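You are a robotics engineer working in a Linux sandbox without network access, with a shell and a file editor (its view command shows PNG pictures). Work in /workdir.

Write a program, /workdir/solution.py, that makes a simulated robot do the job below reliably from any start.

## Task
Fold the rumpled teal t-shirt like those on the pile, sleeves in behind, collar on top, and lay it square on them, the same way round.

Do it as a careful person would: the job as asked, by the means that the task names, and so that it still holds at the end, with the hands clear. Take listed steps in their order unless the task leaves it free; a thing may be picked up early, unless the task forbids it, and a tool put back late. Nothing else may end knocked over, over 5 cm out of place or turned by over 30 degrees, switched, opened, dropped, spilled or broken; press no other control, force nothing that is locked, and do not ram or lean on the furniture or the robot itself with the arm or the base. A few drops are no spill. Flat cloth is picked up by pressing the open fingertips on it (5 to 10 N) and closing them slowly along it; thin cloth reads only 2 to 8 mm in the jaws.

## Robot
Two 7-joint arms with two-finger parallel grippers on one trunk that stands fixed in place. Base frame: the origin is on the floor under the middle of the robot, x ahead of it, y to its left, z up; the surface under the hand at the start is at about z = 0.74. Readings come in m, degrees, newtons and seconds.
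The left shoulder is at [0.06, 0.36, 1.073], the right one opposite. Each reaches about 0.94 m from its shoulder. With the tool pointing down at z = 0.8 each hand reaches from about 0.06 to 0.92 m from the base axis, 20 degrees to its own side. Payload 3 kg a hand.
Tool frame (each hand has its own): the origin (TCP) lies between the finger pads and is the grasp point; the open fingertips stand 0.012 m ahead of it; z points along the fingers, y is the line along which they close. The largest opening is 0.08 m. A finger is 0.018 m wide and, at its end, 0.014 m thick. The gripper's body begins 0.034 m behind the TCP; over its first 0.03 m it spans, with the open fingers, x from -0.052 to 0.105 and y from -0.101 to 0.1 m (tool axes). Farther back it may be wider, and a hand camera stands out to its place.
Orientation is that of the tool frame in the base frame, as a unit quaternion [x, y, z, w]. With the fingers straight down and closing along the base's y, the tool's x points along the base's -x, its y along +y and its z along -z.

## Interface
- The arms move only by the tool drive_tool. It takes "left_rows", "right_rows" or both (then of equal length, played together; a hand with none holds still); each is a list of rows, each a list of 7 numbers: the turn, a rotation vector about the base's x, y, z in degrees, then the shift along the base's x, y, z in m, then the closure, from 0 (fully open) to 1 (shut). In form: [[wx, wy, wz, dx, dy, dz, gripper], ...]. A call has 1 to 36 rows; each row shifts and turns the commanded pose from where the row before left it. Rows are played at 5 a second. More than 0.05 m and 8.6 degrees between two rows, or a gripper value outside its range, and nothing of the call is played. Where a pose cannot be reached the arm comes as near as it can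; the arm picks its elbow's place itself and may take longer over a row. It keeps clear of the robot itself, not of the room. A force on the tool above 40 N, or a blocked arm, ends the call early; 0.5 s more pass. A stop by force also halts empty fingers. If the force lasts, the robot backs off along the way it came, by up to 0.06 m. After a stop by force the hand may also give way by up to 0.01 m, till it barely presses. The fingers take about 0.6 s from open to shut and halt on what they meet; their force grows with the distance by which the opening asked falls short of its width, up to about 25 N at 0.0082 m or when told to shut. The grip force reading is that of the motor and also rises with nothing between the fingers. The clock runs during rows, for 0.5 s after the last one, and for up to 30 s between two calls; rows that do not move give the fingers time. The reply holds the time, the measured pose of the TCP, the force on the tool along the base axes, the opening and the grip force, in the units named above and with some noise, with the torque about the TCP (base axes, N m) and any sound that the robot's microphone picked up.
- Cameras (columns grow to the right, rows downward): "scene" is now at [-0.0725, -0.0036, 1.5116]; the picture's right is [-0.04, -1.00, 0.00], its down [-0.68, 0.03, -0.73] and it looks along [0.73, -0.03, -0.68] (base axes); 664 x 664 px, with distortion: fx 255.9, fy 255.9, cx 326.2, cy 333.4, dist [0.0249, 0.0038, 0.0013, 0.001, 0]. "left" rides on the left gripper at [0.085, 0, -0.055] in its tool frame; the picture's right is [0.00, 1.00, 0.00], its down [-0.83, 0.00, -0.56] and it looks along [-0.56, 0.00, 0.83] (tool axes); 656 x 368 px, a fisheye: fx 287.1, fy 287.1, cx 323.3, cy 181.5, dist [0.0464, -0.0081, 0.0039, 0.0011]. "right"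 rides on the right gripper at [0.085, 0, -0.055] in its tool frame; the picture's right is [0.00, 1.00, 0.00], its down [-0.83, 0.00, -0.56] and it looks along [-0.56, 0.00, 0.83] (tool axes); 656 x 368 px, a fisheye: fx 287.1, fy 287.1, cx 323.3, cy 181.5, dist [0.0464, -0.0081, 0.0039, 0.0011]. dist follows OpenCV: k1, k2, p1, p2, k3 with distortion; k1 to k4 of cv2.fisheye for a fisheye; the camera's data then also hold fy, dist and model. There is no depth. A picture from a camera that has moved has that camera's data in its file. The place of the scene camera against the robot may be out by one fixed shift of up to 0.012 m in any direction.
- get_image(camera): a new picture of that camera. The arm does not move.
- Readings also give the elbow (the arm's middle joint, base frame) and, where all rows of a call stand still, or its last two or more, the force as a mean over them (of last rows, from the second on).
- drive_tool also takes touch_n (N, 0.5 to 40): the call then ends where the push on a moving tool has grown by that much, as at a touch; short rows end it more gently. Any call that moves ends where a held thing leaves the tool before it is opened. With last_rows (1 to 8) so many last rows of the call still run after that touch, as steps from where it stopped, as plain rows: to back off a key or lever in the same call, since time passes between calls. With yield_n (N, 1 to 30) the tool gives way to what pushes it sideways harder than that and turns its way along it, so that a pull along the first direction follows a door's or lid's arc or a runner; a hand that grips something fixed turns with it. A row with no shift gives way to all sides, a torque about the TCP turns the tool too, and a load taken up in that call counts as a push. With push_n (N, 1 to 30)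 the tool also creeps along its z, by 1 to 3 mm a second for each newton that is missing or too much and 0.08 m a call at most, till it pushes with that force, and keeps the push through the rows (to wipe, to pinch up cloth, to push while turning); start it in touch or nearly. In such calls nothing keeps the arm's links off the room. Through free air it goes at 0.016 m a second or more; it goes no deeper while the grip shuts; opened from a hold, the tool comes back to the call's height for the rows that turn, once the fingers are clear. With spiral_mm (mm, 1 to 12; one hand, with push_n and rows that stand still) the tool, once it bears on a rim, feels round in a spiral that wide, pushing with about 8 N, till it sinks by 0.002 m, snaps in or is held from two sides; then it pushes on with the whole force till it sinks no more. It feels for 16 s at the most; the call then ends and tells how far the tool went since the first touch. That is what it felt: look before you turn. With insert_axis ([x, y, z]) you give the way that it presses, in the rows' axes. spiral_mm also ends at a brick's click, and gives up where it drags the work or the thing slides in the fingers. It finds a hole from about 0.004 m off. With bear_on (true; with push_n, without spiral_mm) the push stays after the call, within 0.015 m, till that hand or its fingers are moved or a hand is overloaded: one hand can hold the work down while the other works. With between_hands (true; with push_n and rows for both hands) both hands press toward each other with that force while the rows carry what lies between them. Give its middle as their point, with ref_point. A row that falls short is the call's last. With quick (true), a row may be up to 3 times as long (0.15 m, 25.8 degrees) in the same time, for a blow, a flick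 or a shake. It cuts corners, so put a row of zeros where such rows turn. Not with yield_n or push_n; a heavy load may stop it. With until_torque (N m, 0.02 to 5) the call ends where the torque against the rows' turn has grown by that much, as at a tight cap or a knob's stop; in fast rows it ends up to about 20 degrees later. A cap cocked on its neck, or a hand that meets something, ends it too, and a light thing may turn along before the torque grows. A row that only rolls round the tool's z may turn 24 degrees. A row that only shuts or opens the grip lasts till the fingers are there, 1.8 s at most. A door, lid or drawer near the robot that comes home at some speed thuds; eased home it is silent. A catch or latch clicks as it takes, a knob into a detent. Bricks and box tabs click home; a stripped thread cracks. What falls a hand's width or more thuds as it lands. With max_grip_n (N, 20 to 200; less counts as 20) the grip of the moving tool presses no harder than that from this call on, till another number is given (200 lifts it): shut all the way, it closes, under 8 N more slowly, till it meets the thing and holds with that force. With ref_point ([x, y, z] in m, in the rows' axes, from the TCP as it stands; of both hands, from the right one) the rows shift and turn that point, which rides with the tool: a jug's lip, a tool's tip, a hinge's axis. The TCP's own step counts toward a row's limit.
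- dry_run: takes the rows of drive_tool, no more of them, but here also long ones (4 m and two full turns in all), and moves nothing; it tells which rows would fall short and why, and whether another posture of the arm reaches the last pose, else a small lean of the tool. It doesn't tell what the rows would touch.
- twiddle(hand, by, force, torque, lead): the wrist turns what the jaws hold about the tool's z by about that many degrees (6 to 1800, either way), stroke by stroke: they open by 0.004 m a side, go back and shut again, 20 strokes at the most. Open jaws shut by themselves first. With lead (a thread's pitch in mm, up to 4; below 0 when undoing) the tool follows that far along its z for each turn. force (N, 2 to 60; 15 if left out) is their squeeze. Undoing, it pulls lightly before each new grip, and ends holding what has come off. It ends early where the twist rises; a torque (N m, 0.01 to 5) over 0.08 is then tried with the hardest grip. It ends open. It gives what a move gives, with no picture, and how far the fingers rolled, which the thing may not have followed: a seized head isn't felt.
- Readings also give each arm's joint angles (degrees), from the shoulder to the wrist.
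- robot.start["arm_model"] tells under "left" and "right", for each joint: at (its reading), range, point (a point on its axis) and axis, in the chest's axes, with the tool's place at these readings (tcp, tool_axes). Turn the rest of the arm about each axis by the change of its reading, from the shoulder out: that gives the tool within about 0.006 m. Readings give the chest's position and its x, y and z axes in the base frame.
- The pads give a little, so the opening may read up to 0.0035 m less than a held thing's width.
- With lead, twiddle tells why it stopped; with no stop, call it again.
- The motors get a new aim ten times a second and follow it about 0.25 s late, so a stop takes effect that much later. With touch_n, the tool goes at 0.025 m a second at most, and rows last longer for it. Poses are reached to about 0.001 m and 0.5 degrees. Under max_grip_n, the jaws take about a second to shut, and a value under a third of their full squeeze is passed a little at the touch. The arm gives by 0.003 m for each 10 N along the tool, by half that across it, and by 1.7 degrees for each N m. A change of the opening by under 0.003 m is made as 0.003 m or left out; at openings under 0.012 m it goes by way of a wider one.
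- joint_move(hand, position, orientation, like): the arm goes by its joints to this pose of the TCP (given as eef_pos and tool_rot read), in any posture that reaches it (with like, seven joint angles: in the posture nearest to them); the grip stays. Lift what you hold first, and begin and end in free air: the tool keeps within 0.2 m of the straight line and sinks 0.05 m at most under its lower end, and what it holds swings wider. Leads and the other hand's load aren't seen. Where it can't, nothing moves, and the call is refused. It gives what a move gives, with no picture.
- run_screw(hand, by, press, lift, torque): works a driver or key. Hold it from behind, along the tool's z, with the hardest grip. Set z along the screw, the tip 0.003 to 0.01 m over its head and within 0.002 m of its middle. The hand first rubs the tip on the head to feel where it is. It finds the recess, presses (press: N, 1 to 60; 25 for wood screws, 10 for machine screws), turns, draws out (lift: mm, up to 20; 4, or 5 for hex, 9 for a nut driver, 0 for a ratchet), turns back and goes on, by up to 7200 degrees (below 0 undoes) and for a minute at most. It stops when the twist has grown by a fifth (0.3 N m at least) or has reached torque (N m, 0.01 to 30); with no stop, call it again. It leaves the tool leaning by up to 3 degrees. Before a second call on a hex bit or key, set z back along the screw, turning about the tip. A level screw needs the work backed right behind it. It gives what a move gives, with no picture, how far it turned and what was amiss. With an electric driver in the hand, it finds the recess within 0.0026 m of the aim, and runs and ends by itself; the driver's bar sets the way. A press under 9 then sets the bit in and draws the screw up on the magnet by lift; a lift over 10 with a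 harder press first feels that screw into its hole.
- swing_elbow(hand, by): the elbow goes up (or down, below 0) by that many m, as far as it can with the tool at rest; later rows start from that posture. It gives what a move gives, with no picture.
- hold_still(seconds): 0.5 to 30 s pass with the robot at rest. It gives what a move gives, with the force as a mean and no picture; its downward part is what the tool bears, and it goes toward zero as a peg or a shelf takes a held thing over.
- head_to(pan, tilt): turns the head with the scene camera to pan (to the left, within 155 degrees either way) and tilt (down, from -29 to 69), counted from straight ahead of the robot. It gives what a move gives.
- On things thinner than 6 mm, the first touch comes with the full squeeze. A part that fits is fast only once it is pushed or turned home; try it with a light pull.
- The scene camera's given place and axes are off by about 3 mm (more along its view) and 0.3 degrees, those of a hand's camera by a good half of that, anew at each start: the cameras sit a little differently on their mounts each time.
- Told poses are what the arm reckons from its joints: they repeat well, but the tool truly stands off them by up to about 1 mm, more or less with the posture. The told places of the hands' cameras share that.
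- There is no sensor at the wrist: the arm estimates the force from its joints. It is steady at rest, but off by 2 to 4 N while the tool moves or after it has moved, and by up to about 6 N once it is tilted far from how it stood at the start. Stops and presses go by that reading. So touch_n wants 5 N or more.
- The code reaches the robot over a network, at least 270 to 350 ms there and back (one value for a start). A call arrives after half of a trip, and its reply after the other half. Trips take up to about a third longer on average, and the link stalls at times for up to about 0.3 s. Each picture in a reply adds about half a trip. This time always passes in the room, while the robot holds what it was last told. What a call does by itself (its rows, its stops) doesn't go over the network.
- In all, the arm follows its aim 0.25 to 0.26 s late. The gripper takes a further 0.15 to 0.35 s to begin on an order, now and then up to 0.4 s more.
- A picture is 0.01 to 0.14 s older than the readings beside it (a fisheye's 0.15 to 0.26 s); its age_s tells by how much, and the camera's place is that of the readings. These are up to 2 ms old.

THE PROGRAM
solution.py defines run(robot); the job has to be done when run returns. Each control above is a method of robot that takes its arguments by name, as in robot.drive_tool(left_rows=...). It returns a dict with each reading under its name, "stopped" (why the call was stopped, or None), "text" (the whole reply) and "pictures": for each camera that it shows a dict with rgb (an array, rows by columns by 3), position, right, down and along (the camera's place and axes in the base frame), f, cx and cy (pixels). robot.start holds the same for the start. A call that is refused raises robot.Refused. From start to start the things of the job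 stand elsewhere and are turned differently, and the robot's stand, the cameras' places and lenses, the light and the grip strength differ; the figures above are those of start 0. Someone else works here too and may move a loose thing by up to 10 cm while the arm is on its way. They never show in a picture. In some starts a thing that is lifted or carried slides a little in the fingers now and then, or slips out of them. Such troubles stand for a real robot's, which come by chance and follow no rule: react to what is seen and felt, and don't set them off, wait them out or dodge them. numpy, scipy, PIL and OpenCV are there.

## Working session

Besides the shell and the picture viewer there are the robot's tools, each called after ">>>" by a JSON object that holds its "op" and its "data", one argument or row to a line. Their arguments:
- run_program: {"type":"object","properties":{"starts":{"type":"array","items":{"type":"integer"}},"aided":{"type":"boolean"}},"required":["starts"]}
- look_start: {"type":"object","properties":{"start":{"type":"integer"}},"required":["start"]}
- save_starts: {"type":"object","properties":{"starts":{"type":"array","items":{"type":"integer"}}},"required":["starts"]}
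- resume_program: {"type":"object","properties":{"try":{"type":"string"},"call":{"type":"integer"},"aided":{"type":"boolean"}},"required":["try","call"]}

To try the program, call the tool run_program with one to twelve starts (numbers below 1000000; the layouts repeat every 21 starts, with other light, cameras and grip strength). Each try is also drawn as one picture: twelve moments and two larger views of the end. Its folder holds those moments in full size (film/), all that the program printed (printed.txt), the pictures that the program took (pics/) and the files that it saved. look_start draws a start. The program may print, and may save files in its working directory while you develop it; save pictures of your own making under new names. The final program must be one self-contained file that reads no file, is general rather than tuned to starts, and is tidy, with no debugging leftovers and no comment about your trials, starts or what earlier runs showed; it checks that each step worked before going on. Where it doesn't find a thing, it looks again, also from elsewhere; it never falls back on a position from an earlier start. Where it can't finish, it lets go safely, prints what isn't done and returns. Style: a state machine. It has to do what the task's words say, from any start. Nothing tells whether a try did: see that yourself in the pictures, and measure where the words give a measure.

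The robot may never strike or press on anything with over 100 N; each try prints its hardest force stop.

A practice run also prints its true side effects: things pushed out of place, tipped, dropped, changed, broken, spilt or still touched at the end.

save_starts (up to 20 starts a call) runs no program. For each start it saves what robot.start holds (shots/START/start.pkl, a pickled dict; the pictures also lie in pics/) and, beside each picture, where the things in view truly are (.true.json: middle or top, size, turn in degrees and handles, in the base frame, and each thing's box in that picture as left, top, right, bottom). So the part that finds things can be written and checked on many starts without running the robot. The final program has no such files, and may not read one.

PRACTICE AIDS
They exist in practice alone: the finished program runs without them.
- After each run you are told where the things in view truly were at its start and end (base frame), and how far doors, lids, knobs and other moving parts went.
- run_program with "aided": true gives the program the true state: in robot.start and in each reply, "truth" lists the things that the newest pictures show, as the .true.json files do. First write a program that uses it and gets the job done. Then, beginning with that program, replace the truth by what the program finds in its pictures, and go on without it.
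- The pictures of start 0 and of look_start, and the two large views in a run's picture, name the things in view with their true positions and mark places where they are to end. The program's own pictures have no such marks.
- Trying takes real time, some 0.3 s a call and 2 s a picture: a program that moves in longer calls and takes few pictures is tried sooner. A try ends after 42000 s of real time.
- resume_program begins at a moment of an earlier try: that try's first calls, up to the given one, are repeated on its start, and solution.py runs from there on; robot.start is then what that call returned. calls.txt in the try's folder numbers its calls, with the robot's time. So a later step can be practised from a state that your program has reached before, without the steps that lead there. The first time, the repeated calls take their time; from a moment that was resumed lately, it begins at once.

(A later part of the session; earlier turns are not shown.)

```bash
cd /workdir; python3 -c "
import json,pickle
for s in list(range(23))+[42]:
    t=json.load(open(f'shots/{s}/pics/000_scene.true.json'))
    d=pickle.load(open(f'shots/{s}/start.pkl','rb'))
    print('---',s,d['left_eef_pos'],d['right_eef_pos'],d['chest position'], d['head pan, tilt'])
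    if isinstance(t,dict): t=t.get('things',t)
    for o in t: print('  ',{k:v for k,v in o.items() if k not in ('box',)})
" | cut -c1-260
```

```text
--- 0 [0.5137, 0.3218, 1.0105] [0.546, -0.1412, 1.0615] [0.0, -0.0001, 1.0729] [-2.3, 43.1]
   {'name': 'teal school t-shirt', 'centre': [0.711, 0.084, 0.766], 'corners': [[0.635, 0.018, 0.771], [0.792, -0.024, 0.747], [0.764, 0.185, 0.748], [0.608, 0.139, 0.745]], 'top_z': 0.813, 'own_corners': [[0.727, 0.074, 0.741], [0.704, 0.137, 0.741], [0.689, 
   {'name': 'suede brush', 'centre': [0.583, -0.375, 0.76], 'size': [0.136, 0.042, 0.04], 'yaw': 0.0, 'tilt': 0, 'foot_top_z': [0.74, 0.78]}
   {'name': 'folded school t-shirt', 'centre': [0.801, 0.487, 0.771], 'size': [0.189, 0.229, 0.021], 'yaw': -89.0, 'tilt': 0, 'foot_top_z': [0.761, 0.782]}
   {'name': 'folded school t-shirt', 'centre': [0.799, 0.49, 0.75], 'size': [0.189, 0.229, 0.021], 'yaw': -91.0, 'tilt': 0, 'foot_top_z': [0.738, 0.762]}
   {'name': 'dubbin pot', 'centre': [0.533, -0.47, 0.762], 'size': [0.05, 0.048, 0.044], 'yaw': -80.0, 'tilt': 0, 'foot_top_z': [0.74, 0.784]}
--- 1 [0.4328, 0.3128, 1.0683] [0.4976, -0.1697, 0.9959] [-0.0001, 0.0001, 1.0727] [14.9, 40.9]
   {'name': 'teal school t-shirt', 'centre': [0.69, 0.098, 0.766], 'corners': [[0.743, -0.026, 0.747], [0.766, 0.184, 0.748], [0.603, 0.176, 0.745], [0.601, 0.052, 0.771]], 'top_z': 0.813, 'own_corners': [[0.703, 0.085, 0.741], [0.696, 0.151, 0.741], [0.691, 0
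   {'name': 'suede brush', 'centre': [0.533, -0.325, 0.76], 'size': [0.136, 0.042, 0.04], 'yaw': 0.0, 'tilt': 0, 'foot_top_z': [0.74, 0.78]}
   {'name': 'dubbin pot', 'centre': [0.483, -0.42, 0.762], 'size': [0.05, 0.048, 0.044], 'yaw': -80.0, 'tilt': 0, 'foot_top_z': [0.74, 0.784]}
   {'name': 'bootlace box', 'centre': [0.583, -0.42, 0.755], 'size': [0.07, 0.04, 0.03], 'yaw': -5.0, 'tilt': 0, 'foot_top_z': [0.74, 0.77]}
   {'name': 'label feeder', 'centre': [0.744, -0.39, 0.777], 'size': [0.12, 0.118, 0.075], 'yaw': -90.0, 'tilt': 0, 'foot_top_z': [0.74, 0.815]}
--- 2 [0.5896, 0.237, 1.0799] [0.6456, -0.2364, 1.0803] [-0.0, 0.0001, 1.0728] [-3.5, 33.1]
   {'name': 'teal school t-shirt', 'centre': [0.709, -0.014, 0.766], 'corners': [[0.78, -0.128, 0.747], [0.771, 0.083, 0.748], [0.611, 0.051, 0.745], [0.627, -0.073, 0.771]], 'top_z': 0.813, 'own_corners': [[0.724, -0.025, 0.741], [0.707, 0.04, 0.741], [0.695,
   {'name': 'suede brush', 'centre': [0.533, -0.425, 0.76], 'size': [0.136, 0.042, 0.04], 'yaw': 0.0, 'tilt': 0, 'foot_top_z': [0.74, 0.78]}
   {'name': 'folded school t-shirt', 'centre': [0.751, 0.437, 0.771], 'size': [0.189, 0.229, 0.021], 'yaw': -89.0, 'tilt': 0, 'foot_top_z': [0.761, 0.782]}
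   {'name': 'label feeder', 'centre': [0.744, -0.49, 0.777], 'size': [0.12, 0.118, 0.075], 'yaw': -90.0, 'tilt': 0, 'foot_top_z': [0.74, 0.815]}
   {'name': 'folded school t-shirt', 'centre': [0.749, 0.44, 0.75], 'size': [0.189, 0.229, 0.021], 'yaw': -91.0, 'tilt': 0, 'foot_top_z': [0.738, 0.762]}
   {'name': 'bootlace box', 'centre': [0.583, -0.52, 0.755], 'size': [0.07, 0.04, 0.03], 'yaw': -5.0, 'tilt': 0, 'foot_top_z': [0.74, 0.77]}
--- 3 [0.5353, 0.3583, 1.0532] [0.5079, -0.1312, 1.03] [-0.0001, 0.0, 1.0731] [-0.8, 37.6]
   {'name': 'teal school t-shirt', 'centre': [0.695, 0.164, 0.766], 'corners': [[0.67, 0.067, 0.771], [0.823, 0.121, 0.747], [0.682, 0.278, 0.748], [0.579, 0.151, 0.745]], 'top_z': 0.813, 'own_corners': [[0.714, 0.165, 0.741], [0.66, 0.204, 0.741], [0.625, 0.2
   {'name': 'suede brush', 'centre': [0.533, -0.325, 0.76], 'size': [0.136, 0.042, 0.04], 'yaw': 0.0, 'tilt': 0, 'foot_top_z': [0.74, 0.78]}
   {'name': 'dubbin pot', 'centre': [0.483, -0.42, 0.762], 'size': [0.05, 0.048, 0.044], 'yaw': -80.0, 'tilt': 0, 'foot_top_z': [0.74, 0.784]}
   {'name': 'folded school t-shirt', 'centre': [0.751, 0.537, 0.771], 'size': [0.189, 0.229, 0.021], 'yaw': -89.0, 'tilt': 0, 'foot_top_z': [0.761, 0.782]}
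   {'name': 'bootlace box', 'centre': [0.583, -0.42, 0.755], 'size': [0.07, 0.04, 0.03], 'yaw': -5.0, 'tilt': 0, 'foot_top_z': [0.74, 0.77]}
   {'name': 'folded school t-shirt', 'centre': [0.749, 0.54, 0.75], 'size': [0.189, 0.229, 0.021], 'yaw': -91.0, 'tilt': 0, 'foot_top_z': [0.738, 0.762]}
   {'name': 'label feeder', 'centre': [0.744, -0.39, 0.777], 'size': [0.12, 0.118, 0.075], 'yaw': -90.0, 'tilt': 0, 'foot_top_z': [0.74, 0.815]}
--- 4 [0.4494, 0.2495, 1.034] [0.5988, -0.1237, 1.0501] [0.0, 0.0, 1.073] [0.7, 41.5]
   {'name': 'teal school t-shirt', 'centre': [0.669, 0.072, 0.766], 'corners': [[0.724, -0.051, 0.747], [0.744, 0.159, 0.748], [0.581, 0.149, 0.745], [0.581, 0.025, 0.771]], 'top_z': 0.813, 'own_corners': [[0.683, 0.059, 0.741], [0.675, 0.125, 0.741], [0.669, 
   {'name': 'suede brush', 'centre': [0.533, -0.325, 0.76], 'size': [0.136, 0.042, 0.04], 'yaw': 0.0, 'tilt': 0, 'foot_top_z': [0.74, 0.78]}
   {'name': 'label feeder', 'centre': [0.744, -0.39, 0.777], 'size': [0.12, 0.118, 0.075], 'yaw': -90.0, 'tilt': 0, 'foot_top_z': [0.74, 0.815]}
   {'name': 'bootlace box', 'centre': [0.583, -0.42, 0.755], 'size': [0.07, 0.04, 0.03], 'yaw': -5.0, 'tilt': 0, 'foot_top_z': [0.74, 0.77]}
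   {'name': 'dubbin pot', 'centre': [0.483, -0.42, 0.762], 'size': [0.05, 0.048, 0.044], 'yaw': -80.0, 'tilt': 0, 'foot_top_z': [0.74, 0.784]}
--- 5 [0.5744, 0.3658, 1.0426] [0.551, -0.134, 1.0168] [0.0, -0.0001, 1.073] [-0.4, 33.2]
   {'name': 'teal school t-shirt', 'centre': [0.658, 0.116, 0.766], 'corners': [[0.599, 0.035, 0.771], [0.761, 0.029, 0.747], [0.687, 0.227, 0.748], [0.545, 0.147, 0.745]], 'top_z': 0.813, 'own_corners': [[0.676, 0.11, 0.741], [0.64, 0.166, 0.741], [0.616, 0.2
   {'name': 'folded school t-shirt', 'centre': [0.751, 0.487, 0.771], 'size': [0.189, 0.229, 0.021], 'yaw': -89.0, 'tilt': 0, 'foot_top_z': [0.761, 0.782]}
   {'name': 'suede brush', 'centre': [0.533, -0.375, 0.76], 'size': [0.136, 0.042, 0.04], 'yaw': 0.0, 'tilt': 0, 'foot_top_z': [0.74, 0.78]}
   {'name': 'folded school t-shirt', 'centre': [0.749, 0.49, 0.75], 'size': [0.189, 0.229, 0.021], 'yaw': -91.0, 'tilt': 0, 'foot_top_z': [0.738, 0.762]}
   {'name': 'dubbin pot', 'centre': [0.483, -0.47, 0.762], 'size': [0.05, 0.048, 0.044], 'yaw': -80.0, 'tilt': 0, 'foot_top_z': [0.74, 0.784]}
   {'name': 'bootlace box', 'centre': [0.583, -0.47, 0.755], 'size': [0.07, 0.04, 0.03], 'yaw': -5.0, 'tilt': 0, 'foot_top_z': [0.74, 0.77]}
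   {'name': 'label feeder', 'centre': [0.744, -0.44, 0.777], 'size': [0.12, 0.118, 0.075], 'yaw': -90.0, 'tilt': 0, 'foot_top_z': [0.74, 0.815]}
--- 6 [0.5036, 0.3533, 1.0539] [0.6429, -0.1081, 1.068] [0.0, 0.0001, 1.0729] [16.6, 43.5]
   {'name': 'teal school t-shirt', 'centre': [0.727, 0.164, 0.766], 'corners': [[0.659, 0.09, 0.771], [0.82, 0.067, 0.747], [0.768, 0.271, 0.748], [0.618, 0.207, 0.745]], 'top_z': 0.813, 'own_corners': [[0.744, 0.157, 0.741], [0.714, 0.216, 0.741], [0.695, 0.2
   {'name': 'suede brush', 'centre': [0.583, -0.325, 0.76], 'size': [0.136, 0.042, 0.04], 'yaw': 0.0, 'tilt': 0, 'foot_top_z': [0.74, 0.78]}
   {'name': 'label feeder', 'centre': [0.794, -0.39, 0.777], 'size': [0.12, 0.118, 0.075], 'yaw': -90.0, 'tilt': 0, 'foot_top_z': [0.74, 0.815]}
   {'name': 'bootlace box', 'centre': [0.633, -0.42, 0.755], 'size': [0.07, 0.04, 0.03], 'yaw': -5.0, 'tilt': 0, 'foot_top_z': [0.74, 0.77]}
   {'name': 'folded school t-shirt', 'centre': [0.801, 0.537, 0.771], 'size': [0.189, 0.229, 0.021], 'yaw': -89.0, 'tilt': 0, 'foot_top_z': [0.761, 0.782]}
   {'name': 'dubbin pot', 'centre': [0.533, -0.42, 0.762], 'size': [0.05, 0.048, 0.044], 'yaw': -80.0, 'tilt': 0, 'foot_top_z': [0.74, 0.784]}
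--- 7 [0.5763, 0.2641, 1.0656] [0.5667, -0.2243, 1.0465] [0.0, -0.0, 1.0728] [-6.8, 47.1]
   {'name': 'teal school t-shirt', 'centre': [0.712, -0.005, 0.766], 'corners': [[0.654, -0.087, 0.771], [0.816, -0.091, 0.747], [0.74, 0.106, 0.748], [0.599, 0.025, 0.745]], 'top_z': 0.813, 'own_corners': [[0.73, -0.011, 0.741], [0.693, 0.045, 0.741], [0.669,
   {'name': 'suede brush', 'centre': [0.583, -0.425, 0.76], 'size': [0.136, 0.042, 0.04], 'yaw': 0.0, 'tilt': 0, 'foot_top_z': [0.74, 0.78]}
   {'name': 'folded school t-shirt', 'centre': [0.801, 0.437, 0.771], 'size': [0.189, 0.229, 0.021], 'yaw': -89.0, 'tilt': 0, 'foot_top_z': [0.761, 0.782]}
   {'name': 'dubbin pot', 'centre': [0.533, -0.52, 0.762], 'size': [0.05, 0.048, 0.044], 'yaw': -80.0, 'tilt': 0, 'foot_top_z': [0.74, 0.784]}
   {'name': 'bootlace box', 'centre': [0.633, -0.52, 0.755], 'size': [0.07, 0.04, 0.03], 'yaw': -5.0, 'tilt': 0, 'foot_top_z': [0.74, 0.77]}
   {'name': 'folded school t-shirt', 'centre': [0.799, 0.44, 0.75], 'size': [0.189, 0.229, 0.021], 'yaw': -91.0, 'tilt': 0, 'foot_top_z': [0.738, 0.762]}
   {'name': 'label feeder', 'centre': [0.794, -0.49, 0.777], 'size': [0.12, 0.118, 0.075], 'yaw': -90.0, 'tilt': 0, 'foot_top_z': [0.74, 0.815]}
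--- 8 [0.6419, 0.2494, 1.0205] [0.5635, -0.232, 1.0246] [0.0, -0.0001, 1.073] [10.8, 45.6]
   {'name': 'teal school t-shirt', 'centre': [0.687, -0.037, 0.766], 'corners': [[0.612, -0.105, 0.771], [0.77, -0.143, 0.747], [0.737, 0.065, 0.748], [0.582, 0.015, 0.745]], 'top_z': 0.813, 'own_corners': [[0.703, -0.047, 0.741], [0.679, 0.016, 0.741], [0.663
   {'name': 'suede brush', 'centre': [0.533, -0.425, 0.76], 'size': [0.136, 0.042, 0.04], 'yaw': 0.0, 'tilt': 0, 'foot_top_z': [0.74, 0.78]}
   {'name': 'folded school t-shirt', 'centre': [0.751, 0.437, 0.771], 'size': [0.189, 0.229, 0.021], 'yaw': -89.0, 'tilt': 0, 'foot_top_z': [0.761, 0.782]}
   {'name': 'folded school t-shirt', 'centre': [0.749, 0.44, 0.75], 'size': [0.189, 0.229, 0.021], 'yaw': -91.0, 'tilt': 0, 'foot_top_z': [0.738, 0.762]}
   {'name': 'bootlace box', 'centre': [0.583, -0.52, 0.755], 'size': [0.07, 0.04, 0.03], 'yaw': -5.0, 'tilt': 0, 'foot_top_z': [0.74, 0.77]}
   {'name': 'dubbin pot', 'centre': [0.483, -0.52, 0.762], 'size': [0.05, 0.048, 0.044], 'yaw': -80.0, 'tilt': 0, 'foot_top_z': [0.74, 0.784]}
   {'name': 'label feeder', 'centre': [0.744, -0.49, 0.777], 'size': [0.12, 0.118, 0.075], 'yaw': -90.0, 'tilt': 0, 'foot_top_z': [0.74, 0.815]}
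--- 9 [0.6005, 0.341, 1.0837] [0.5281, -0.2578, 1.0943] [0.0002, 0.0001, 1.073] [15.7, 39.6]
   {'name': 'teal school t-shirt', 'centre': [0.655, 0.017, 0.766], 'corners': [[0.605, -0.07, 0.771], [0.766, -0.058, 0.747], [0.671, 0.13, 0.748], [0.539, 0.035, 0.745]], 'top_z': 0.813, 'own_corners': [[0.673, 0.013, 0.741], [0.631, 0.065, 0.741], [0.604, 0
   {'name': 'folded school t-shirt', 'centre': [0.751, 0.437, 0.771], 'size': [0.189, 0.229, 0.021], 'yaw': -89.0, 'tilt': 0, 'foot_top_z': [0.761, 0.782]}
   {'name': 'suede brush', 'centre': [0.533, -0.425, 0.76], 'size': [0.136, 0.042, 0.04], 'yaw': 0.0, 'tilt': 0, 'foot_top_z': [0.74, 0.78]}
   {'name': 'folded school t-shirt', 'centre': [0.749, 0.44, 0.75], 'size': [0.189, 0.229, 0.021], 'yaw': -91.0, 'tilt': 0, 'foot_top_z': [0.738, 0.762]}
   {'name': 'dubbin pot', 'centre': [0.483, -0.52, 0.762], 'size': [0.05, 0.048, 0.044], 'yaw': -80.0, 'tilt': 0, 'foot_top_z': [0.74, 0.784]}
   {'name': 'bootlace box', 'centre': [0.583, -0.52, 0.755], 'size': [0.07, 0.04, 0.03], 'yaw': -5.0, 'tilt': 0, 'foot_top_z': [0.74, 0.77]}
--- 10 [0.4877, 0.1685, 1.0814] [0.6517, -0.224, 1.0316] [-0.0002, 0.0001, 1.0729] [3.7, 34.2]
   {'name': 'teal school t-shirt', 'centre': [0.711, -0.034, 0.766], 'corners': [[0.779, -0.15, 0.747], [0.776, 0.061, 0.748], [0.615, 0.033, 0.745], [0.628, -0.091, 0.771]], 'top_z': 0.813, 'own_corners': [[0.726, -0.045, 0.741], [0.711, 0.02, 0.741], [0.7, 0
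   {'name': 'suede brush', 'centre': [0.583, -0.425, 0.76], 'size': [0.136, 0.042, 0.04], 'yaw': 0.0, 'tilt': 0, 'foot_top_z': [0.74, 0.78]}
   {'name': 'label feeder', 'centre': [0.794, -0.49, 0.777], 'size': [0.12, 0.118, 0.075], 'yaw': -90.0, 'tilt': 0, 'foot_top_z': [0.74, 0.815]}
   {'name': 'bootlace box', 'centre': [0.633, -0.52, 0.755], 'size': [0.07, 0.04, 0.03], 'yaw': -5.0, 'tilt': 0, 'foot_top_z': [0.74, 0.77]}
   {'name': 'dubbin pot', 'centre': [0.533, -0.52, 0.762], 'size': [0.05, 0.048, 0.044], 'yaw': -80.0, 'tilt': 0, 'foot_top_z': [0.74, 0.784]}
--- 11 [0.4695, 0.2397, 1.0198] [0.66, -0.2119, 1.0536] [0.0001, -0.0, 1.0729] [2.5, 54.8]
   {'name': 'teal school t-shirt', 'centre': [0.703, 0.033, 0.766], 'corners': [[0.771, -0.083, 0.747], [0.768, 0.128, 0.748], [0.607, 0.1, 0.745], [0.62, -0.023, 0.771]], 'top_z': 0.813, 'own_corners': [[0.718, 0.022, 0.741], [0.703, 0.087, 0.741], [0.693, 0.
   {'name': 'suede brush', 'centre': [0.583, -0.425, 0.76], 'size': [0.136, 0.042, 0.04], 'yaw': 0.0, 'tilt': 0, 'foot_top_z': [0.74, 0.78]}
   {'name': 'label feeder', 'centre': [0.794, -0.49, 0.777], 'size': [0.12, 0.118, 0.075], 'yaw': -90.0, 'tilt': 0, 'foot_top_z': [0.74, 0.815]}
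   {'name': 'bootlace box', 'centre': [0.633, -0.52, 0.755], 'size': [0.07, 0.04, 0.03], 'yaw': -5.0, 'tilt': 0, 'foot_top_z': [0.74, 0.77]}
   {'name': 'dubbin pot', 'centre': [0.533, -0.52, 0.762], 'size': [0.05, 0.048, 0.044], 'yaw': -80.0, 'tilt': 0, 'foot_top_z': [0.74, 0.784]}
--- 12 [0.4654, 0.254, 1.0544] [0.6162, -0.1374, 1.0381] [-0.0001, 0.0, 1.073] [13.7, 50.1]
   {'name': 'teal school t-shirt', 'centre': [0.691, 0.158, 0.766], 'corners': [[0.652, 0.065, 0.771], [0.811, 0.099, 0.747], [0.692, 0.273, 0.748], [0.574, 0.161, 0.745]], 'top_z': 0.813, 'own_corners': [[0.709, 0.157, 0.741], [0.661, 0.203, 0.741], [0.629, 0
   {'name': 'suede brush', 'centre': [0.533, -0.325, 0.76], 'size': [0.136, 0.042, 0.04], 'yaw': 0.0, 'tilt': 0, 'foot_top_z': [0.74, 0.78]}
   {'name': 'label feeder', 'centre': [0.744, -0.39, 0.777], 'size': [0.12, 0.118, 0.075], 'yaw': -90.0, 'tilt': 0, 'foot_top_z': [0.74, 0.815]}
   {'name': 'bootlace box', 'centre': [0.583, -0.42, 0.755], 'size': [0.07, 0.04, 0.03], 'yaw': -5.0, 'tilt': 0, 'foot_top_z': [0.74, 0.77]}
   {'name': 'dubbin pot', 'centre': [0.483, -0.42, 0.762], 'size': [0.05, 0.048, 0.044], 'yaw': -80.0, 'tilt': 0, 'foot_top_z': [0.74, 0.784]}
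--- 13 [0.5743, 0.2595, 1.0559] [0.6214, -0.1954, 1.0028] [-0.0, 0.0001, 1.0729] [-1.5, 43.6]
   {'name': 'teal school t-shirt', 'centre': [0.714, -0.02, 0.766], 'corners': [[0.649, -0.096, 0.771], [0.81, -0.113, 0.747], [0.751, 0.089, 0.748], [0.603, 0.019, 0.745]], 'top_z': 0.813, 'own_corners': [[0.731, -0.027, 0.741], [0.699, 0.032, 0.741], [0.678,
   {'name': 'suede brush', 'centre': [0.533, -0.425, 0.76], 'size': [0.136, 0.042, 0.04], 'yaw': 0.0, 'tilt': 0, 'foot_top_z': [0.74, 0.78]}
   {'name': 'folded school t-shirt', 'centre': [0.751, 0.437, 0.771], 'size': [0.189, 0.229, 0.021], 'yaw': -89.0, 'tilt': 0, 'foot_top_z': [0.761, 0.782]}
   {'name': 'label feeder', 'centre': [0.744, -0.49, 0.777], 'size': [0.12, 0.118, 0.075], 'yaw': -90.0, 'tilt': 0, 'foot_top_z': [0.74, 0.815]}
   {'name': 'folded school t-shirt', 'centre': [0.749, 0.44, 0.75], 'size': [0.189, 0.229, 0.021], 'yaw': -91.0, 'tilt': 0, 'foot_top_z': [0.738, 0.762]}
   {'name': 'bootlace box', 'centre': [0.583, -0.52, 0.755], 'size': [0.07, 0.04, 0.03], 'yaw': -5.0, 'tilt': 0, 'foot_top_z': [0.74, 0.77]}
   {'name': 'dubbin pot', 'centre': [0.483, -0.52, 0.762], 'size': [0.05, 0.048, 0.044], 'yaw': -80.0, 'tilt': 0, 'foot_top_z': [0.74, 0.784]}
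--- 14 [0.4696, 0.2674, 1.0374] [0.6193, -0.2314, 1.004] [-0.0, 0.0, 1.0729] [9.9, 42.2]
   {'name': 'teal school t-shirt', 'centre': [0.719, 0.038, 0.766], 'corners': [[0.789, -0.077, 0.747], [0.781, 0.134, 0.748], [0.621, 0.103, 0.745], [0.637, -0.02, 0.771]], 'top_z': 0.813, 'own_corners': [[0.734, 0.027, 0.741], [0.717, 0.092, 0.741], [0.706, 
   {'name': 'suede brush', 'centre': [0.533, -0.425, 0.76], 'size': [0.136, 0.042, 0.04], 'yaw': 0.0, 'tilt': 0, 'foot_top_z': [0.74, 0.78]}
   {'name': 'label feeder', 'centre': [0.744, -0.49, 0.777], 'size': [0.12, 0.118, 0.075], 'yaw': -90.0, 'tilt': 0, 'foot_top_z': [0.74, 0.815]}
   {'name': 'bootlace box', 'centre': [0.583, -0.52, 0.755], 'size': [0.07, 0.04, 0.03], 'yaw': -5.0, 'tilt': 0, 'foot_top_z': [0.74, 0.77]}
   {'name': 'dubbin pot', 'centre': [0.483, -0.52, 0.762], 'size': [0.05, 0.048, 0.044], 'yaw': -80.0, 'tilt': 0, 'foot_top_z': [0.74, 0.784]}
   {'name': 'folded school t-shirt', 'centre': [0.751, 0.437, 0.771], 'size': [0.189, 0.229, 0.021], 'yaw': -89.0, 'tilt': 0, 'foot_top_z': [0.761, 0.782]}
   {'name': 'folded school t-shirt', 'centre': [0.749, 0.44, 0.75], 'size': [0.189, 0.229, 0.021], 'yaw': -91.0, 'tilt': 0, 'foot_top_z': [0.738, 0.762]}
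--- 15 [0.5246, 0.2327, 1.0657] [0.5869, -0.2424, 1.0299] [0.0001, 0.0, 1.0731] [6.9, 43.5]
   {'name': 'teal school t-shirt', 'centre': [0.708, 0.084, 0.766], 'corners': [[0.771, -0.035, 0.747], [0.777, 0.176, 0.748], [0.615, 0.155, 0.745], [0.623, 0.031, 0.771]], 'top_z': 0.813, 'own_corners': [[0.723, 0.072, 0.741], [0.71, 0.138, 0.741], [0.702, 0
   {'name': 'suede brush', 'centre': [0.533, -0.425, 0.76], 'size': [0.136, 0.042, 0.04], 'yaw': 0.0, 'tilt': 0, 'foot_top_z': [0.74, 0.78]}
   {'name': 'label feeder', 'centre': [0.744, -0.49, 0.777], 'size': [0.12, 0.118, 0.075], 'yaw': -90.0, 'tilt': 0, 'foot_top_z': [0.74, 0.815]}
   {'name': 'bootlace box', 'centre': [0.583, -0.52, 0.755], 'size': [0.07, 0.04, 0.03], 'yaw': -5.0, 'tilt': 0, 'foot_top_z': [0.74, 0.77]}
   {'name': 'dubbin pot', 'centre': [0.483, -0.52, 0.762], 'size': [0.05, 0.048, 0.044], 'yaw': -80.0, 'tilt': 0, 'foot_top_z': [0.74, 0.784]}
   {'name': 'folded school t-shirt', 'centre': [0.751, 0.437, 0.771], 'size': [0.189, 0.229, 0.021], 'yaw': -89.0, 'tilt': 0, 'foot_top_z': [0.761, 0.782]}
   {'name': 'folded school t-shirt', 'centre': [0.749, 0.44, 0.75], 'size': [0.189, 0.229, 0.021], 'yaw': -91.0, 'tilt': 0, 'foot_top_z': [0.738, 0.762]}
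--- 16 [0.4785, 0.2465, 1.0953] [0.5014, -0.1822, 1.0915] [-0.0, -0.0001, 1.0731] [3.3, 33.4]
   {'name': 'teal school t-shirt', 'centre': [0.707, 0.098, 0.766], 'corners': [[0.631, 0.032, 0.771], [0.788, -0.01, 0.747], [0.76, 0.199, 0.748], [0.604, 0.153, 0.745]], 'top_z': 0.813, 'own_corners': [[0.723, 0.088, 0.741], [0.701, 0.151, 0.741], [0.685, 0.
   {'name': 'suede brush', 'centre': [0.583, -0.375, 0.76], 'size': [0.136, 0.042, 0.04], 'yaw': 0.0, 'tilt': 0, 'foot_top_z': [0.74, 0.78]}
   {'name': 'dubbin pot', 'centre': [0.533, -0.47, 0.762], 'size': [0.05, 0.048, 0.044], 'yaw': -80.0, 'tilt': 0, 'foot_top_z': [0.74, 0.784]}
--- 17 [0.5643, 0.2091, 1.0103] [0.5343, -0.272, 1.0815] [-0.0001, 0.0, 1.0729] [1.3, 43.7]
   {'name': 'teal school t-shirt', 'centre': [0.712, -0.015, 0.766], 'corners': [[0.766, -0.138, 0.747], [0.787, 0.072, 0.748], [0.624, 0.063, 0.745], [0.623, -0.061, 0.771]], 'top_z': 0.813, 'own_corners': [[0.726, -0.028, 0.741], [0.718, 0.038, 0.741], [0.71
   {'name': 'suede brush', 'centre': [0.533, -0.425, 0.76], 'size': [0.136, 0.042, 0.04], 'yaw': 0.0, 'tilt': 0, 'foot_top_z': [0.74, 0.78]}
   {'name': 'folded school t-shirt', 'centre': [0.751, 0.437, 0.771], 'size': [0.189, 0.229, 0.021], 'yaw': -89.0, 'tilt': 0, 'foot_top_z': [0.761, 0.782]}
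   {'name': 'folded school t-shirt', 'centre': [0.749, 0.44, 0.75], 'size': [0.189, 0.229, 0.021], 'yaw': -91.0, 'tilt': 0, 'foot_top_z': [0.738, 0.762]}
   {'name': 'dubbin pot', 'centre': [0.483, -0.52, 0.762], 'size': [0.05, 0.048, 0.044], 'yaw': -80.0, 'tilt': 0, 'foot_top_z': [0.74, 0.784]}
   {'name': 'bootlace box', 'centre': [0.583, -0.52, 0.755], 'size': [0.07, 0.04, 0.03], 'yaw': -5.0, 'tilt': 0, 'foot_top_z': [0.74, 0.77]}
   {'name': 'label feeder', 'centre': [0.744, -0.49, 0.777], 'size': [0.12, 0.118, 0.075], 'yaw': -90.0, 'tilt': 0, 'foot_top_z': [0.74, 0.815]}
--- 18 [0.488, 0.295, 1.0421] [0.6386, -0.1262, 1.0145] [-0.0001, 0.0, 1.0731] [15.8, 44.9]
   {'name': 'teal school t-shirt', 'centre': [0.693, 0.17, 0.766], 'corners': [[0.748, 0.047, 0.747], [0.768, 0.257, 0.748], [0.605, 0.247, 0.745], [0.605, 0.123, 0.771]], 'top_z': 0.813, 'own_corners': [[0.707, 0.157, 0.741], [0.699, 0.223, 0.741], [0.693, 0.
   {'name': 'suede brush', 'centre': [0.533, -0.325, 0.76], 'size': [0.136, 0.042, 0.04], 'yaw': 0.0, 'tilt': 0, 'foot_top_z': [0.74, 0.78]}
   {'name': 'label feeder', 'centre': [0.744, -0.39, 0.777], 'size': [0.12, 0.118, 0.075], 'yaw': -90.0, 'tilt': 0, 'foot_top_z': [0.74, 0.815]}
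   {'name': 'bootlace box', 'centre': [0.583, -0.42, 0.755], 'size': [0.07, 0.04, 0.03], 'yaw': -5.0, 'tilt': 0, 'foot_top_z': [0.74, 0.77]}
   {'name': 'dubbin pot', 'centre': [0.483, -0.42, 0.762], 'size': [0.05, 0.048, 0.044], 'yaw': -80.0, 'tilt': 0, 'foot_top_z': [0.74, 0.784]}
   {'name': 'folded school t-shirt', 'centre': [0.751, 0.537, 0.771], 'size': [0.189, 0.229, 0.021], 'yaw': -89.0, 'tilt': 0, 'foot_top_z': [0.761, 0.782]}
--- 19 [0.5162, 0.3944, 1.0909] [0.5183, -0.0939, 1.0] [-0.0002, 0.0, 1.0729] [12.1, 54.3]
   {'name': 'teal school t-shirt', 'centre': [0.685, 0.149, 0.766], 'corners': [[0.744, 0.028, 0.747], [0.756, 0.239, 0.748], [0.594, 0.223, 0.745], [0.598, 0.099, 0.771]], 'top_z': 0.813, 'own_corners': [[0.699, 0.136, 0.741], [0.688, 0.202, 0.741], [0.681, 0
   {'name': 'suede brush', 'centre': [0.533, -0.325, 0.76], 'size': [0.136, 0.042, 0.04], 'yaw': 0.0, 'tilt': 0, 'foot_top_z': [0.74, 0.78]}
   {'name': 'dubbin pot', 'centre': [0.483, -0.42, 0.762], 'size': [0.05, 0.048, 0.044], 'yaw': -80.0, 'tilt': 0, 'foot_top_z': [0.74, 0.784]}
   {'name': 'bootlace box', 'centre': [0.583, -0.42, 0.755], 'size': [0.07, 0.04, 0.03], 'yaw': -5.0, 'tilt': 0, 'foot_top_z': [0.74, 0.77]}
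   {'name': 'folded school t-shirt', 'centre': [0.751, 0.537, 0.771], 'size': [0.189, 0.229, 0.021], 'yaw': -89.0, 'tilt': 0, 'foot_top_z': [0.761, 0.782]}
   {'name': 'label feeder', 'centre': [0.744, -0.39, 0.777], 'size': [0.12, 0.118, 0.075], 'yaw': -90.0, 'tilt': 0, 'foot_top_z': [0.74, 0.815]}
   {'name': 'folded school t-shirt', 'centre': [0.749, 0.54, 0.75], 'size': [0.189, 0.229, 0.021], 'yaw': -91.0, 'tilt': 0, 'foot_top_z': [0.738, 0.762]}
--- 20 [0.5103, 0.2471, 1.0788] [0.5596, -0.1537, 1.0692] [0.0, -0.0, 1.073] [-2.9, 34.7]
   {'name': 'teal school t-shirt', 'centre': [0.725, 0.061, 0.766], 'corners': [[0.78, -0.062, 0.747], [0.8, 0.148, 0.748], [0.637, 0.139, 0.745], [0.632, 0.021, 0.763]], 'top_z': 0.813, 'own_corners': [[0.739, 0.048, 0.741], [0.731, 0.115, 0.741], [0.725, 0.1
   {'name': 'suede brush', 'centre': [0.583, -0.325, 0.76], 'size': [0.136, 0.042, 0.04], 'yaw': 0.0, 'tilt': 0, 'foot_top_z': [0.74, 0.78]}
   {'name': 'dubbin pot', 'centre': [0.533, -0.42, 0.762], 'size': [0.05, 0.048, 0.044], 'yaw': -80.0, 'tilt': 0, 'foot_top_z': [0.74, 0.784]}
   {'name': 'bootlace box', 'centre': [0.633, -0.42, 0.755], 'size': [0.07, 0.04, 0.03], 'yaw': -5.0, 'tilt': 0, 'foot_top_z': [0.74, 0.77]}
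   {'name': 'label feeder', 'centre': [0.794, -0.39, 0.777], 'size': [0.12, 0.118, 0.075], 'yaw': -90.0, 'tilt': 0, 'foot_top_z': [0.74, 0.815]}
--- 21 [0.4832, 0.2098, 1.0712] [0.5943, -0.2047, 1.0819] [0.0001, 0.0, 1.0728] [4.7, 32.5]
   {'name': 'teal school t-shirt', 'centre': [0.711, 0.084, 0.766], 'corners': [[0.635, 0.018, 0.771], [0.792, -0.024, 0.747], [0.764, 0.185, 0.748], [0.608, 0.139, 0.745]], 'top_z': 0.813, 'own_corners': [[0.727, 0.074, 0.741], [0.705, 0.137, 0.741], [0.689, 
   {'name': 'suede brush', 'centre': [0.583, -0.375, 0.76], 'size': [0.136, 0.042, 0.04], 'yaw': 0.0, 'tilt': 0, 'foot_top_z': [0.74, 0.78]}
   {'name': 'dubbin pot', 'centre': [0.533, -0.47, 0.762], 'size': [0.05, 0.048, 0.044], 'yaw': -80.0, 'tilt': 0, 'foot_top_z': [0.74, 0.784]}
   {'name': 'bootlace box', 'centre': [0.633, -0.47, 0.755], 'size': [0.07, 0.04, 0.03], 'yaw': -5.0, 'tilt': 0, 'foot_top_z': [0.74, 0.77]}
   {'name': 'label feeder', 'centre': [0.794, -0.44, 0.777], 'size': [0.12, 0.118, 0.075], 'yaw': -90.0, 'tilt': 0, 'foot_top_z': [0.74, 0.815]}
--- 22 [0.4959, 0.2942, 1.027] [0.6602, -0.2212, 1.0353] [-0.0, -0.0001, 1.0731] [9.1, 34.9]
   {'name': 'teal school t-shirt', 'centre': [0.69, 0.098, 0.766], 'corners': [[0.743, -0.026, 0.747], [0.766, 0.184, 0.748], [0.603, 0.176, 0.745], [0.601, 0.052, 0.771]], 'top_z': 0.813, 'own_corners': [[0.703, 0.085, 0.741], [0.696, 0.151, 0.741], [0.691, 0
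   {'name': 'label feeder', 'centre': [0.744, -0.39, 0.777], 'size': [0.12, 0.118, 0.075], 'yaw': -90.0, 'tilt': 0, 'foot_top_z': [0.74, 0.815]}
   {'name': 'suede brush', 'centre': [0.533, -0.325, 0.76], 'size': [0.136, 0.042, 0.04], 'yaw': 0.0, 'tilt': 0, 'foot_top_z': [0.74, 0.78]}
   {'name': 'bootlace box', 'centre': [0.583, -0.42, 0.755], 'size': [0.07, 0.04, 0.03], 'yaw': -5.0, 'tilt': 0, 'foot_top_z': [0.74, 0.77]}
   {'name': 'dubbin pot', 'centre': [0.483, -0.42, 0.762], 'size': [0.05, 0.048, 0.044], 'yaw': -80.0, 'tilt': 0, 'foot_top_z': [0.74, 0.784]}
   {'name': 'folded school t-shirt', 'centre': [0.751, 0.537, 0.771], 'size': [0.189, 0.229, 0.021], 'yaw': -89.0, 'tilt': 0, 'foot_top_z': [0.761, 0.782]}
   {'name': 'folded school t-shirt', 'centre': [0.749, 0.54, 0.75], 'size': [0.189, 0.229, 0.021], 'yaw': -91.0, 'tilt': 0, 'foot_top_z': [0.738, 0.762]}
--- 42 [0.6118, 0.335, 1.0034] [0.5727, -0.2435, 1.0363] [0.0001, 0.0, 1.0731] [3.4, 47.6]
   {'name': 'teal school t-shirt', 'centre': [0.711, 0.084, 0.766], 'corners': [[0.635, 0.018, 0.771], [0.792, -0.024, 0.747], [0.764, 0.185, 0.748], [0.608, 0.139, 0.745]], 'top_z': 0.813, 'own_corners': [[0.727, 0.074, 0.741], [0.705, 0.137, 0.741], [0.689, 
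   {'name': 'suede brush', 'centre': [0.583, -0.375, 0.76], 'size': [0.136, 0.042, 0.04], 'yaw': 0.0, 'tilt': 0, 'foot_top_z': [0.74, 0.78]}
   {'name': 'folded school t-shirt', 'centre': [0.801, 0.487, 0.771], 'size': [0.189, 0.229, 0.021], 'yaw': -89.0, 'tilt': 0, 'foot_top_z': [0.761, 0.782]}
   {'name': 'folded school t-shirt', 'centre': [0.799, 0.49, 0.75], 'size': [0.189, 0.229, 0.021], 'yaw': -91.0, 'tilt': 0, 'foot_top_z': [0.738, 0.762]}
   {'name': 'dubbin pot', 'centre': [0.533, -0.47, 0.762], 'size': [0.05, 0.048, 0.044], 'yaw': -80.0, 'tilt': 0, 'foot_top_z': [0.74, 0.784]}
   {'name': 'bootlace box', 'centre': [0.633, -0.47, 0.755], 'size': [0.07, 0.04, 0.03], 'yaw': -5.0, 'tilt': 0, 'foot_top_z': [0.74, 0.77]}
   {'name': 'label feeder', 'centre': [0.794, -0.44, 0.777], 'size': [0.12, 0.118, 0.075], 'yaw': -90.0, 'tilt': 0, 'foot_top_z': [0.74, 0.815]}
```

```bash
cd /workdir; mkdir -p dev; cat > dev/cam.py <<'E'
import numpy as np, cv2
def project(c, P):
    P=np.asarray(P,float); d=P-np.asarray(c['position'])
    x=d@np.asarray(c['right']); y=d@np.asarray(c['down']); z=d@np.asarray(c['along'])
    k=np.asarray(c['dist'])
    if c['model']=='fisheye':
        r=np.hypot(x,y)+1e-12; th=np.arctan2(r,z); t2=th*th
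        td=th*(1+t2*(k[0]+t2*(k[1]+t2*(k[2]+t2*k[3]))))
        u=x/r*td; v=y/r*td
    else:
        z=np.maximum(z,1e-3); a=x/z;b=y/z;r2=a*a+b*b
        g=1+r2*(k[0]+r2*(k[1]+r2*k[4]))
        u=a*g+2*k[2]*a*b+k[3]*(r2+2*a*a); v=b*g+k[2]*(r2+2*b*b)+2*k[3]*a*b
    return np.stack([c['cx']+c['f']*u,c['cy']+c['fy']*v],-1)
def ortho(c,z=0.74,x0=0.35,x1=1.15,y0=-0.45,y1=0.8,res=0.002):
    xs=np.arange(x1,x0,-res); ys=np.arange(y1,y0,-res)
    X,Y=np.meshgrid(xs,ys,indexing='ij')
    uv=project(c,np.stack([X,Y,np.full_like(X,z)],-1)).astype(np.float32)
    return cv2.remap(np.ascontiguousarray(c['rgb']),uv[...,0],uv[...,1],cv2.INTER_CUBIC)
def grid(im,x1=1.15,y1=0.8,res=0.002,step=0.1):
    im=im.copy();H,W=im.shape[:2]
    for x in np.arange(-1,2,step):
        r=int(round((x1-x)/res))
        if 0<=r<H:
            im[r,::4]=(255,255,0); cv2.putText(im,'%.2f'%x,(2,r-2),0,0.35,(255,0,0),1)
    for y in np.arange(-1,2,step):
        c=int(round((y1-y)/res))
        if 0<=c<W:
            im[::4,c]=(255,255,0); cv2.putText(im,'%.2f'%y,(c+2,10),0,0.35,(255,0,0),1)
    return im
def save(p,im): cv2.imwrite(p,im[...,::-1])
E
cat > dev/v0.py <<'E'
import pickle,sys,json
from cam import *
rows=[]
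for s in [0,2,3]:
    d=pickle.load(open(f'../shots/{s}/start.pkl','rb'))
    rows.append(np.hstack([grid(ortho(d['pictures'][c])) for c in ['scene','left','right']]))
save('o.png',np.vstack(rows))
for s in range(21):
    t=json.load(open(f'../shots/{s}/pics/000_scene.true.json'))['things'][0]
    c=np.array(t['centre'][:2]); n=np.array(t['neck'][:2])-c; o=np.array(t['own_corners'])[:,:2]-c
    a=np.arctan2(n[1],n[0]); R=np.array([[np.cos(a),np.sin(a)],[-np.sin(a),np.cos(a)]])
    print(s,c,round(np.degrees(a)),np.round(o@R.T,3).tolist(),t['lies_open'])
E
cd dev; python3 v0.py
```

```text
0 [0.711 0.084] 80 [[-0.007, -0.017], [0.051, 0.016], [0.087, 0.038], [-0.074, -0.066]] 0.24
1 [0.69  0.098] 66 [[-0.007, -0.017], [0.051, 0.016], [0.087, 0.038], [-0.074, -0.066]] 0.24
2 [ 0.709 -0.014] 75 [[-0.007, -0.017], [0.052, 0.016], [0.087, 0.038], [-0.073, -0.065]] 0.24
3 [0.695 0.164] 114 [[-0.007, -0.018], [0.051, 0.016], [0.087, 0.038], [-0.073, -0.066]] 0.24
4 [0.669 0.072] 67 [[-0.006, -0.018], [0.051, 0.015], [0.087, 0.037], [-0.073, -0.066]] 0.24
5 [0.658 0.116] 92 [[-0.007, -0.018], [0.051, 0.016], [0.087, 0.038], [-0.074, -0.066]] 0.24
6 [0.727 0.164] 87 [[-0.006, -0.017], [0.051, 0.016], [0.088, 0.037], [-0.073, -0.066]] 0.24
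7 [ 0.712 -0.005] 93 [[-0.007, -0.018], [0.051, 0.016], [0.087, 0.038], [-0.074, -0.066]] 0.24
8 [ 0.687 -0.037] 81 [[-0.008, -0.017], [0.051, 0.016], [0.087, 0.037], [-0.074, -0.065]] 0.24
9 [0.655 0.017] 99 [[-0.007, -0.017], [0.051, 0.016], [0.087, 0.038], [-0.074, -0.065]] 0.24
10 [ 0.711 -0.034] 73 [[-0.006, -0.018], [0.052, 0.016], [0.088, 0.038], [-0.073, -0.066]] 0.24
11 [0.703 0.033] 73 [[-0.006, -0.018], [0.052, 0.016], [0.088, 0.038], [-0.074, -0.066]] 0.24
12 [0.691 0.158] 107 [[-0.006, -0.017], [0.052, 0.016], [0.088, 0.039], [-0.074, -0.066]] 0.24
13 [ 0.714 -0.02 ] 89 [[-0.007, -0.017], [0.052, 0.016], [0.087, 0.038], [-0.073, -0.066]] 0.24
14 [0.719 0.038] 74 [[-0.007, -0.017], [0.051, 0.016], [0.087, 0.038], [-0.073, -0.065]] 0.24
15 [0.708 0.084] 70 [[-0.006, -0.018], [0.052, 0.016], [0.087, 0.038], [-0.073, -0.066]] 0.24
16 [0.707 0.098] 79 [[-0.007, -0.018], [0.051, 0.016], [0.086, 0.038], [-0.074, -0.067]] 0.24
17 [ 0.712 -0.015] 67 [[-0.006, -0.018], [0.051, 0.016], [0.087, 0.038], [-0.073, -0.065]] 0.24
18 [0.693 0.17 ] 67 [[-0.006, -0.018], [0.051, 0.015], [0.087, 0.037], [-0.073, -0.066]] 0.24
19 [0.685 0.149] 69 [[-0.007, -0.018], [0.051, 0.016], [0.087, 0.038], [-0.073, -0.066]] 0.24
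20 [0.725 0.061] 67 [[-0.006, -0.018], [0.052, 0.016], [0.087, 0.038], [-0.073, -0.065]] 0.24
```

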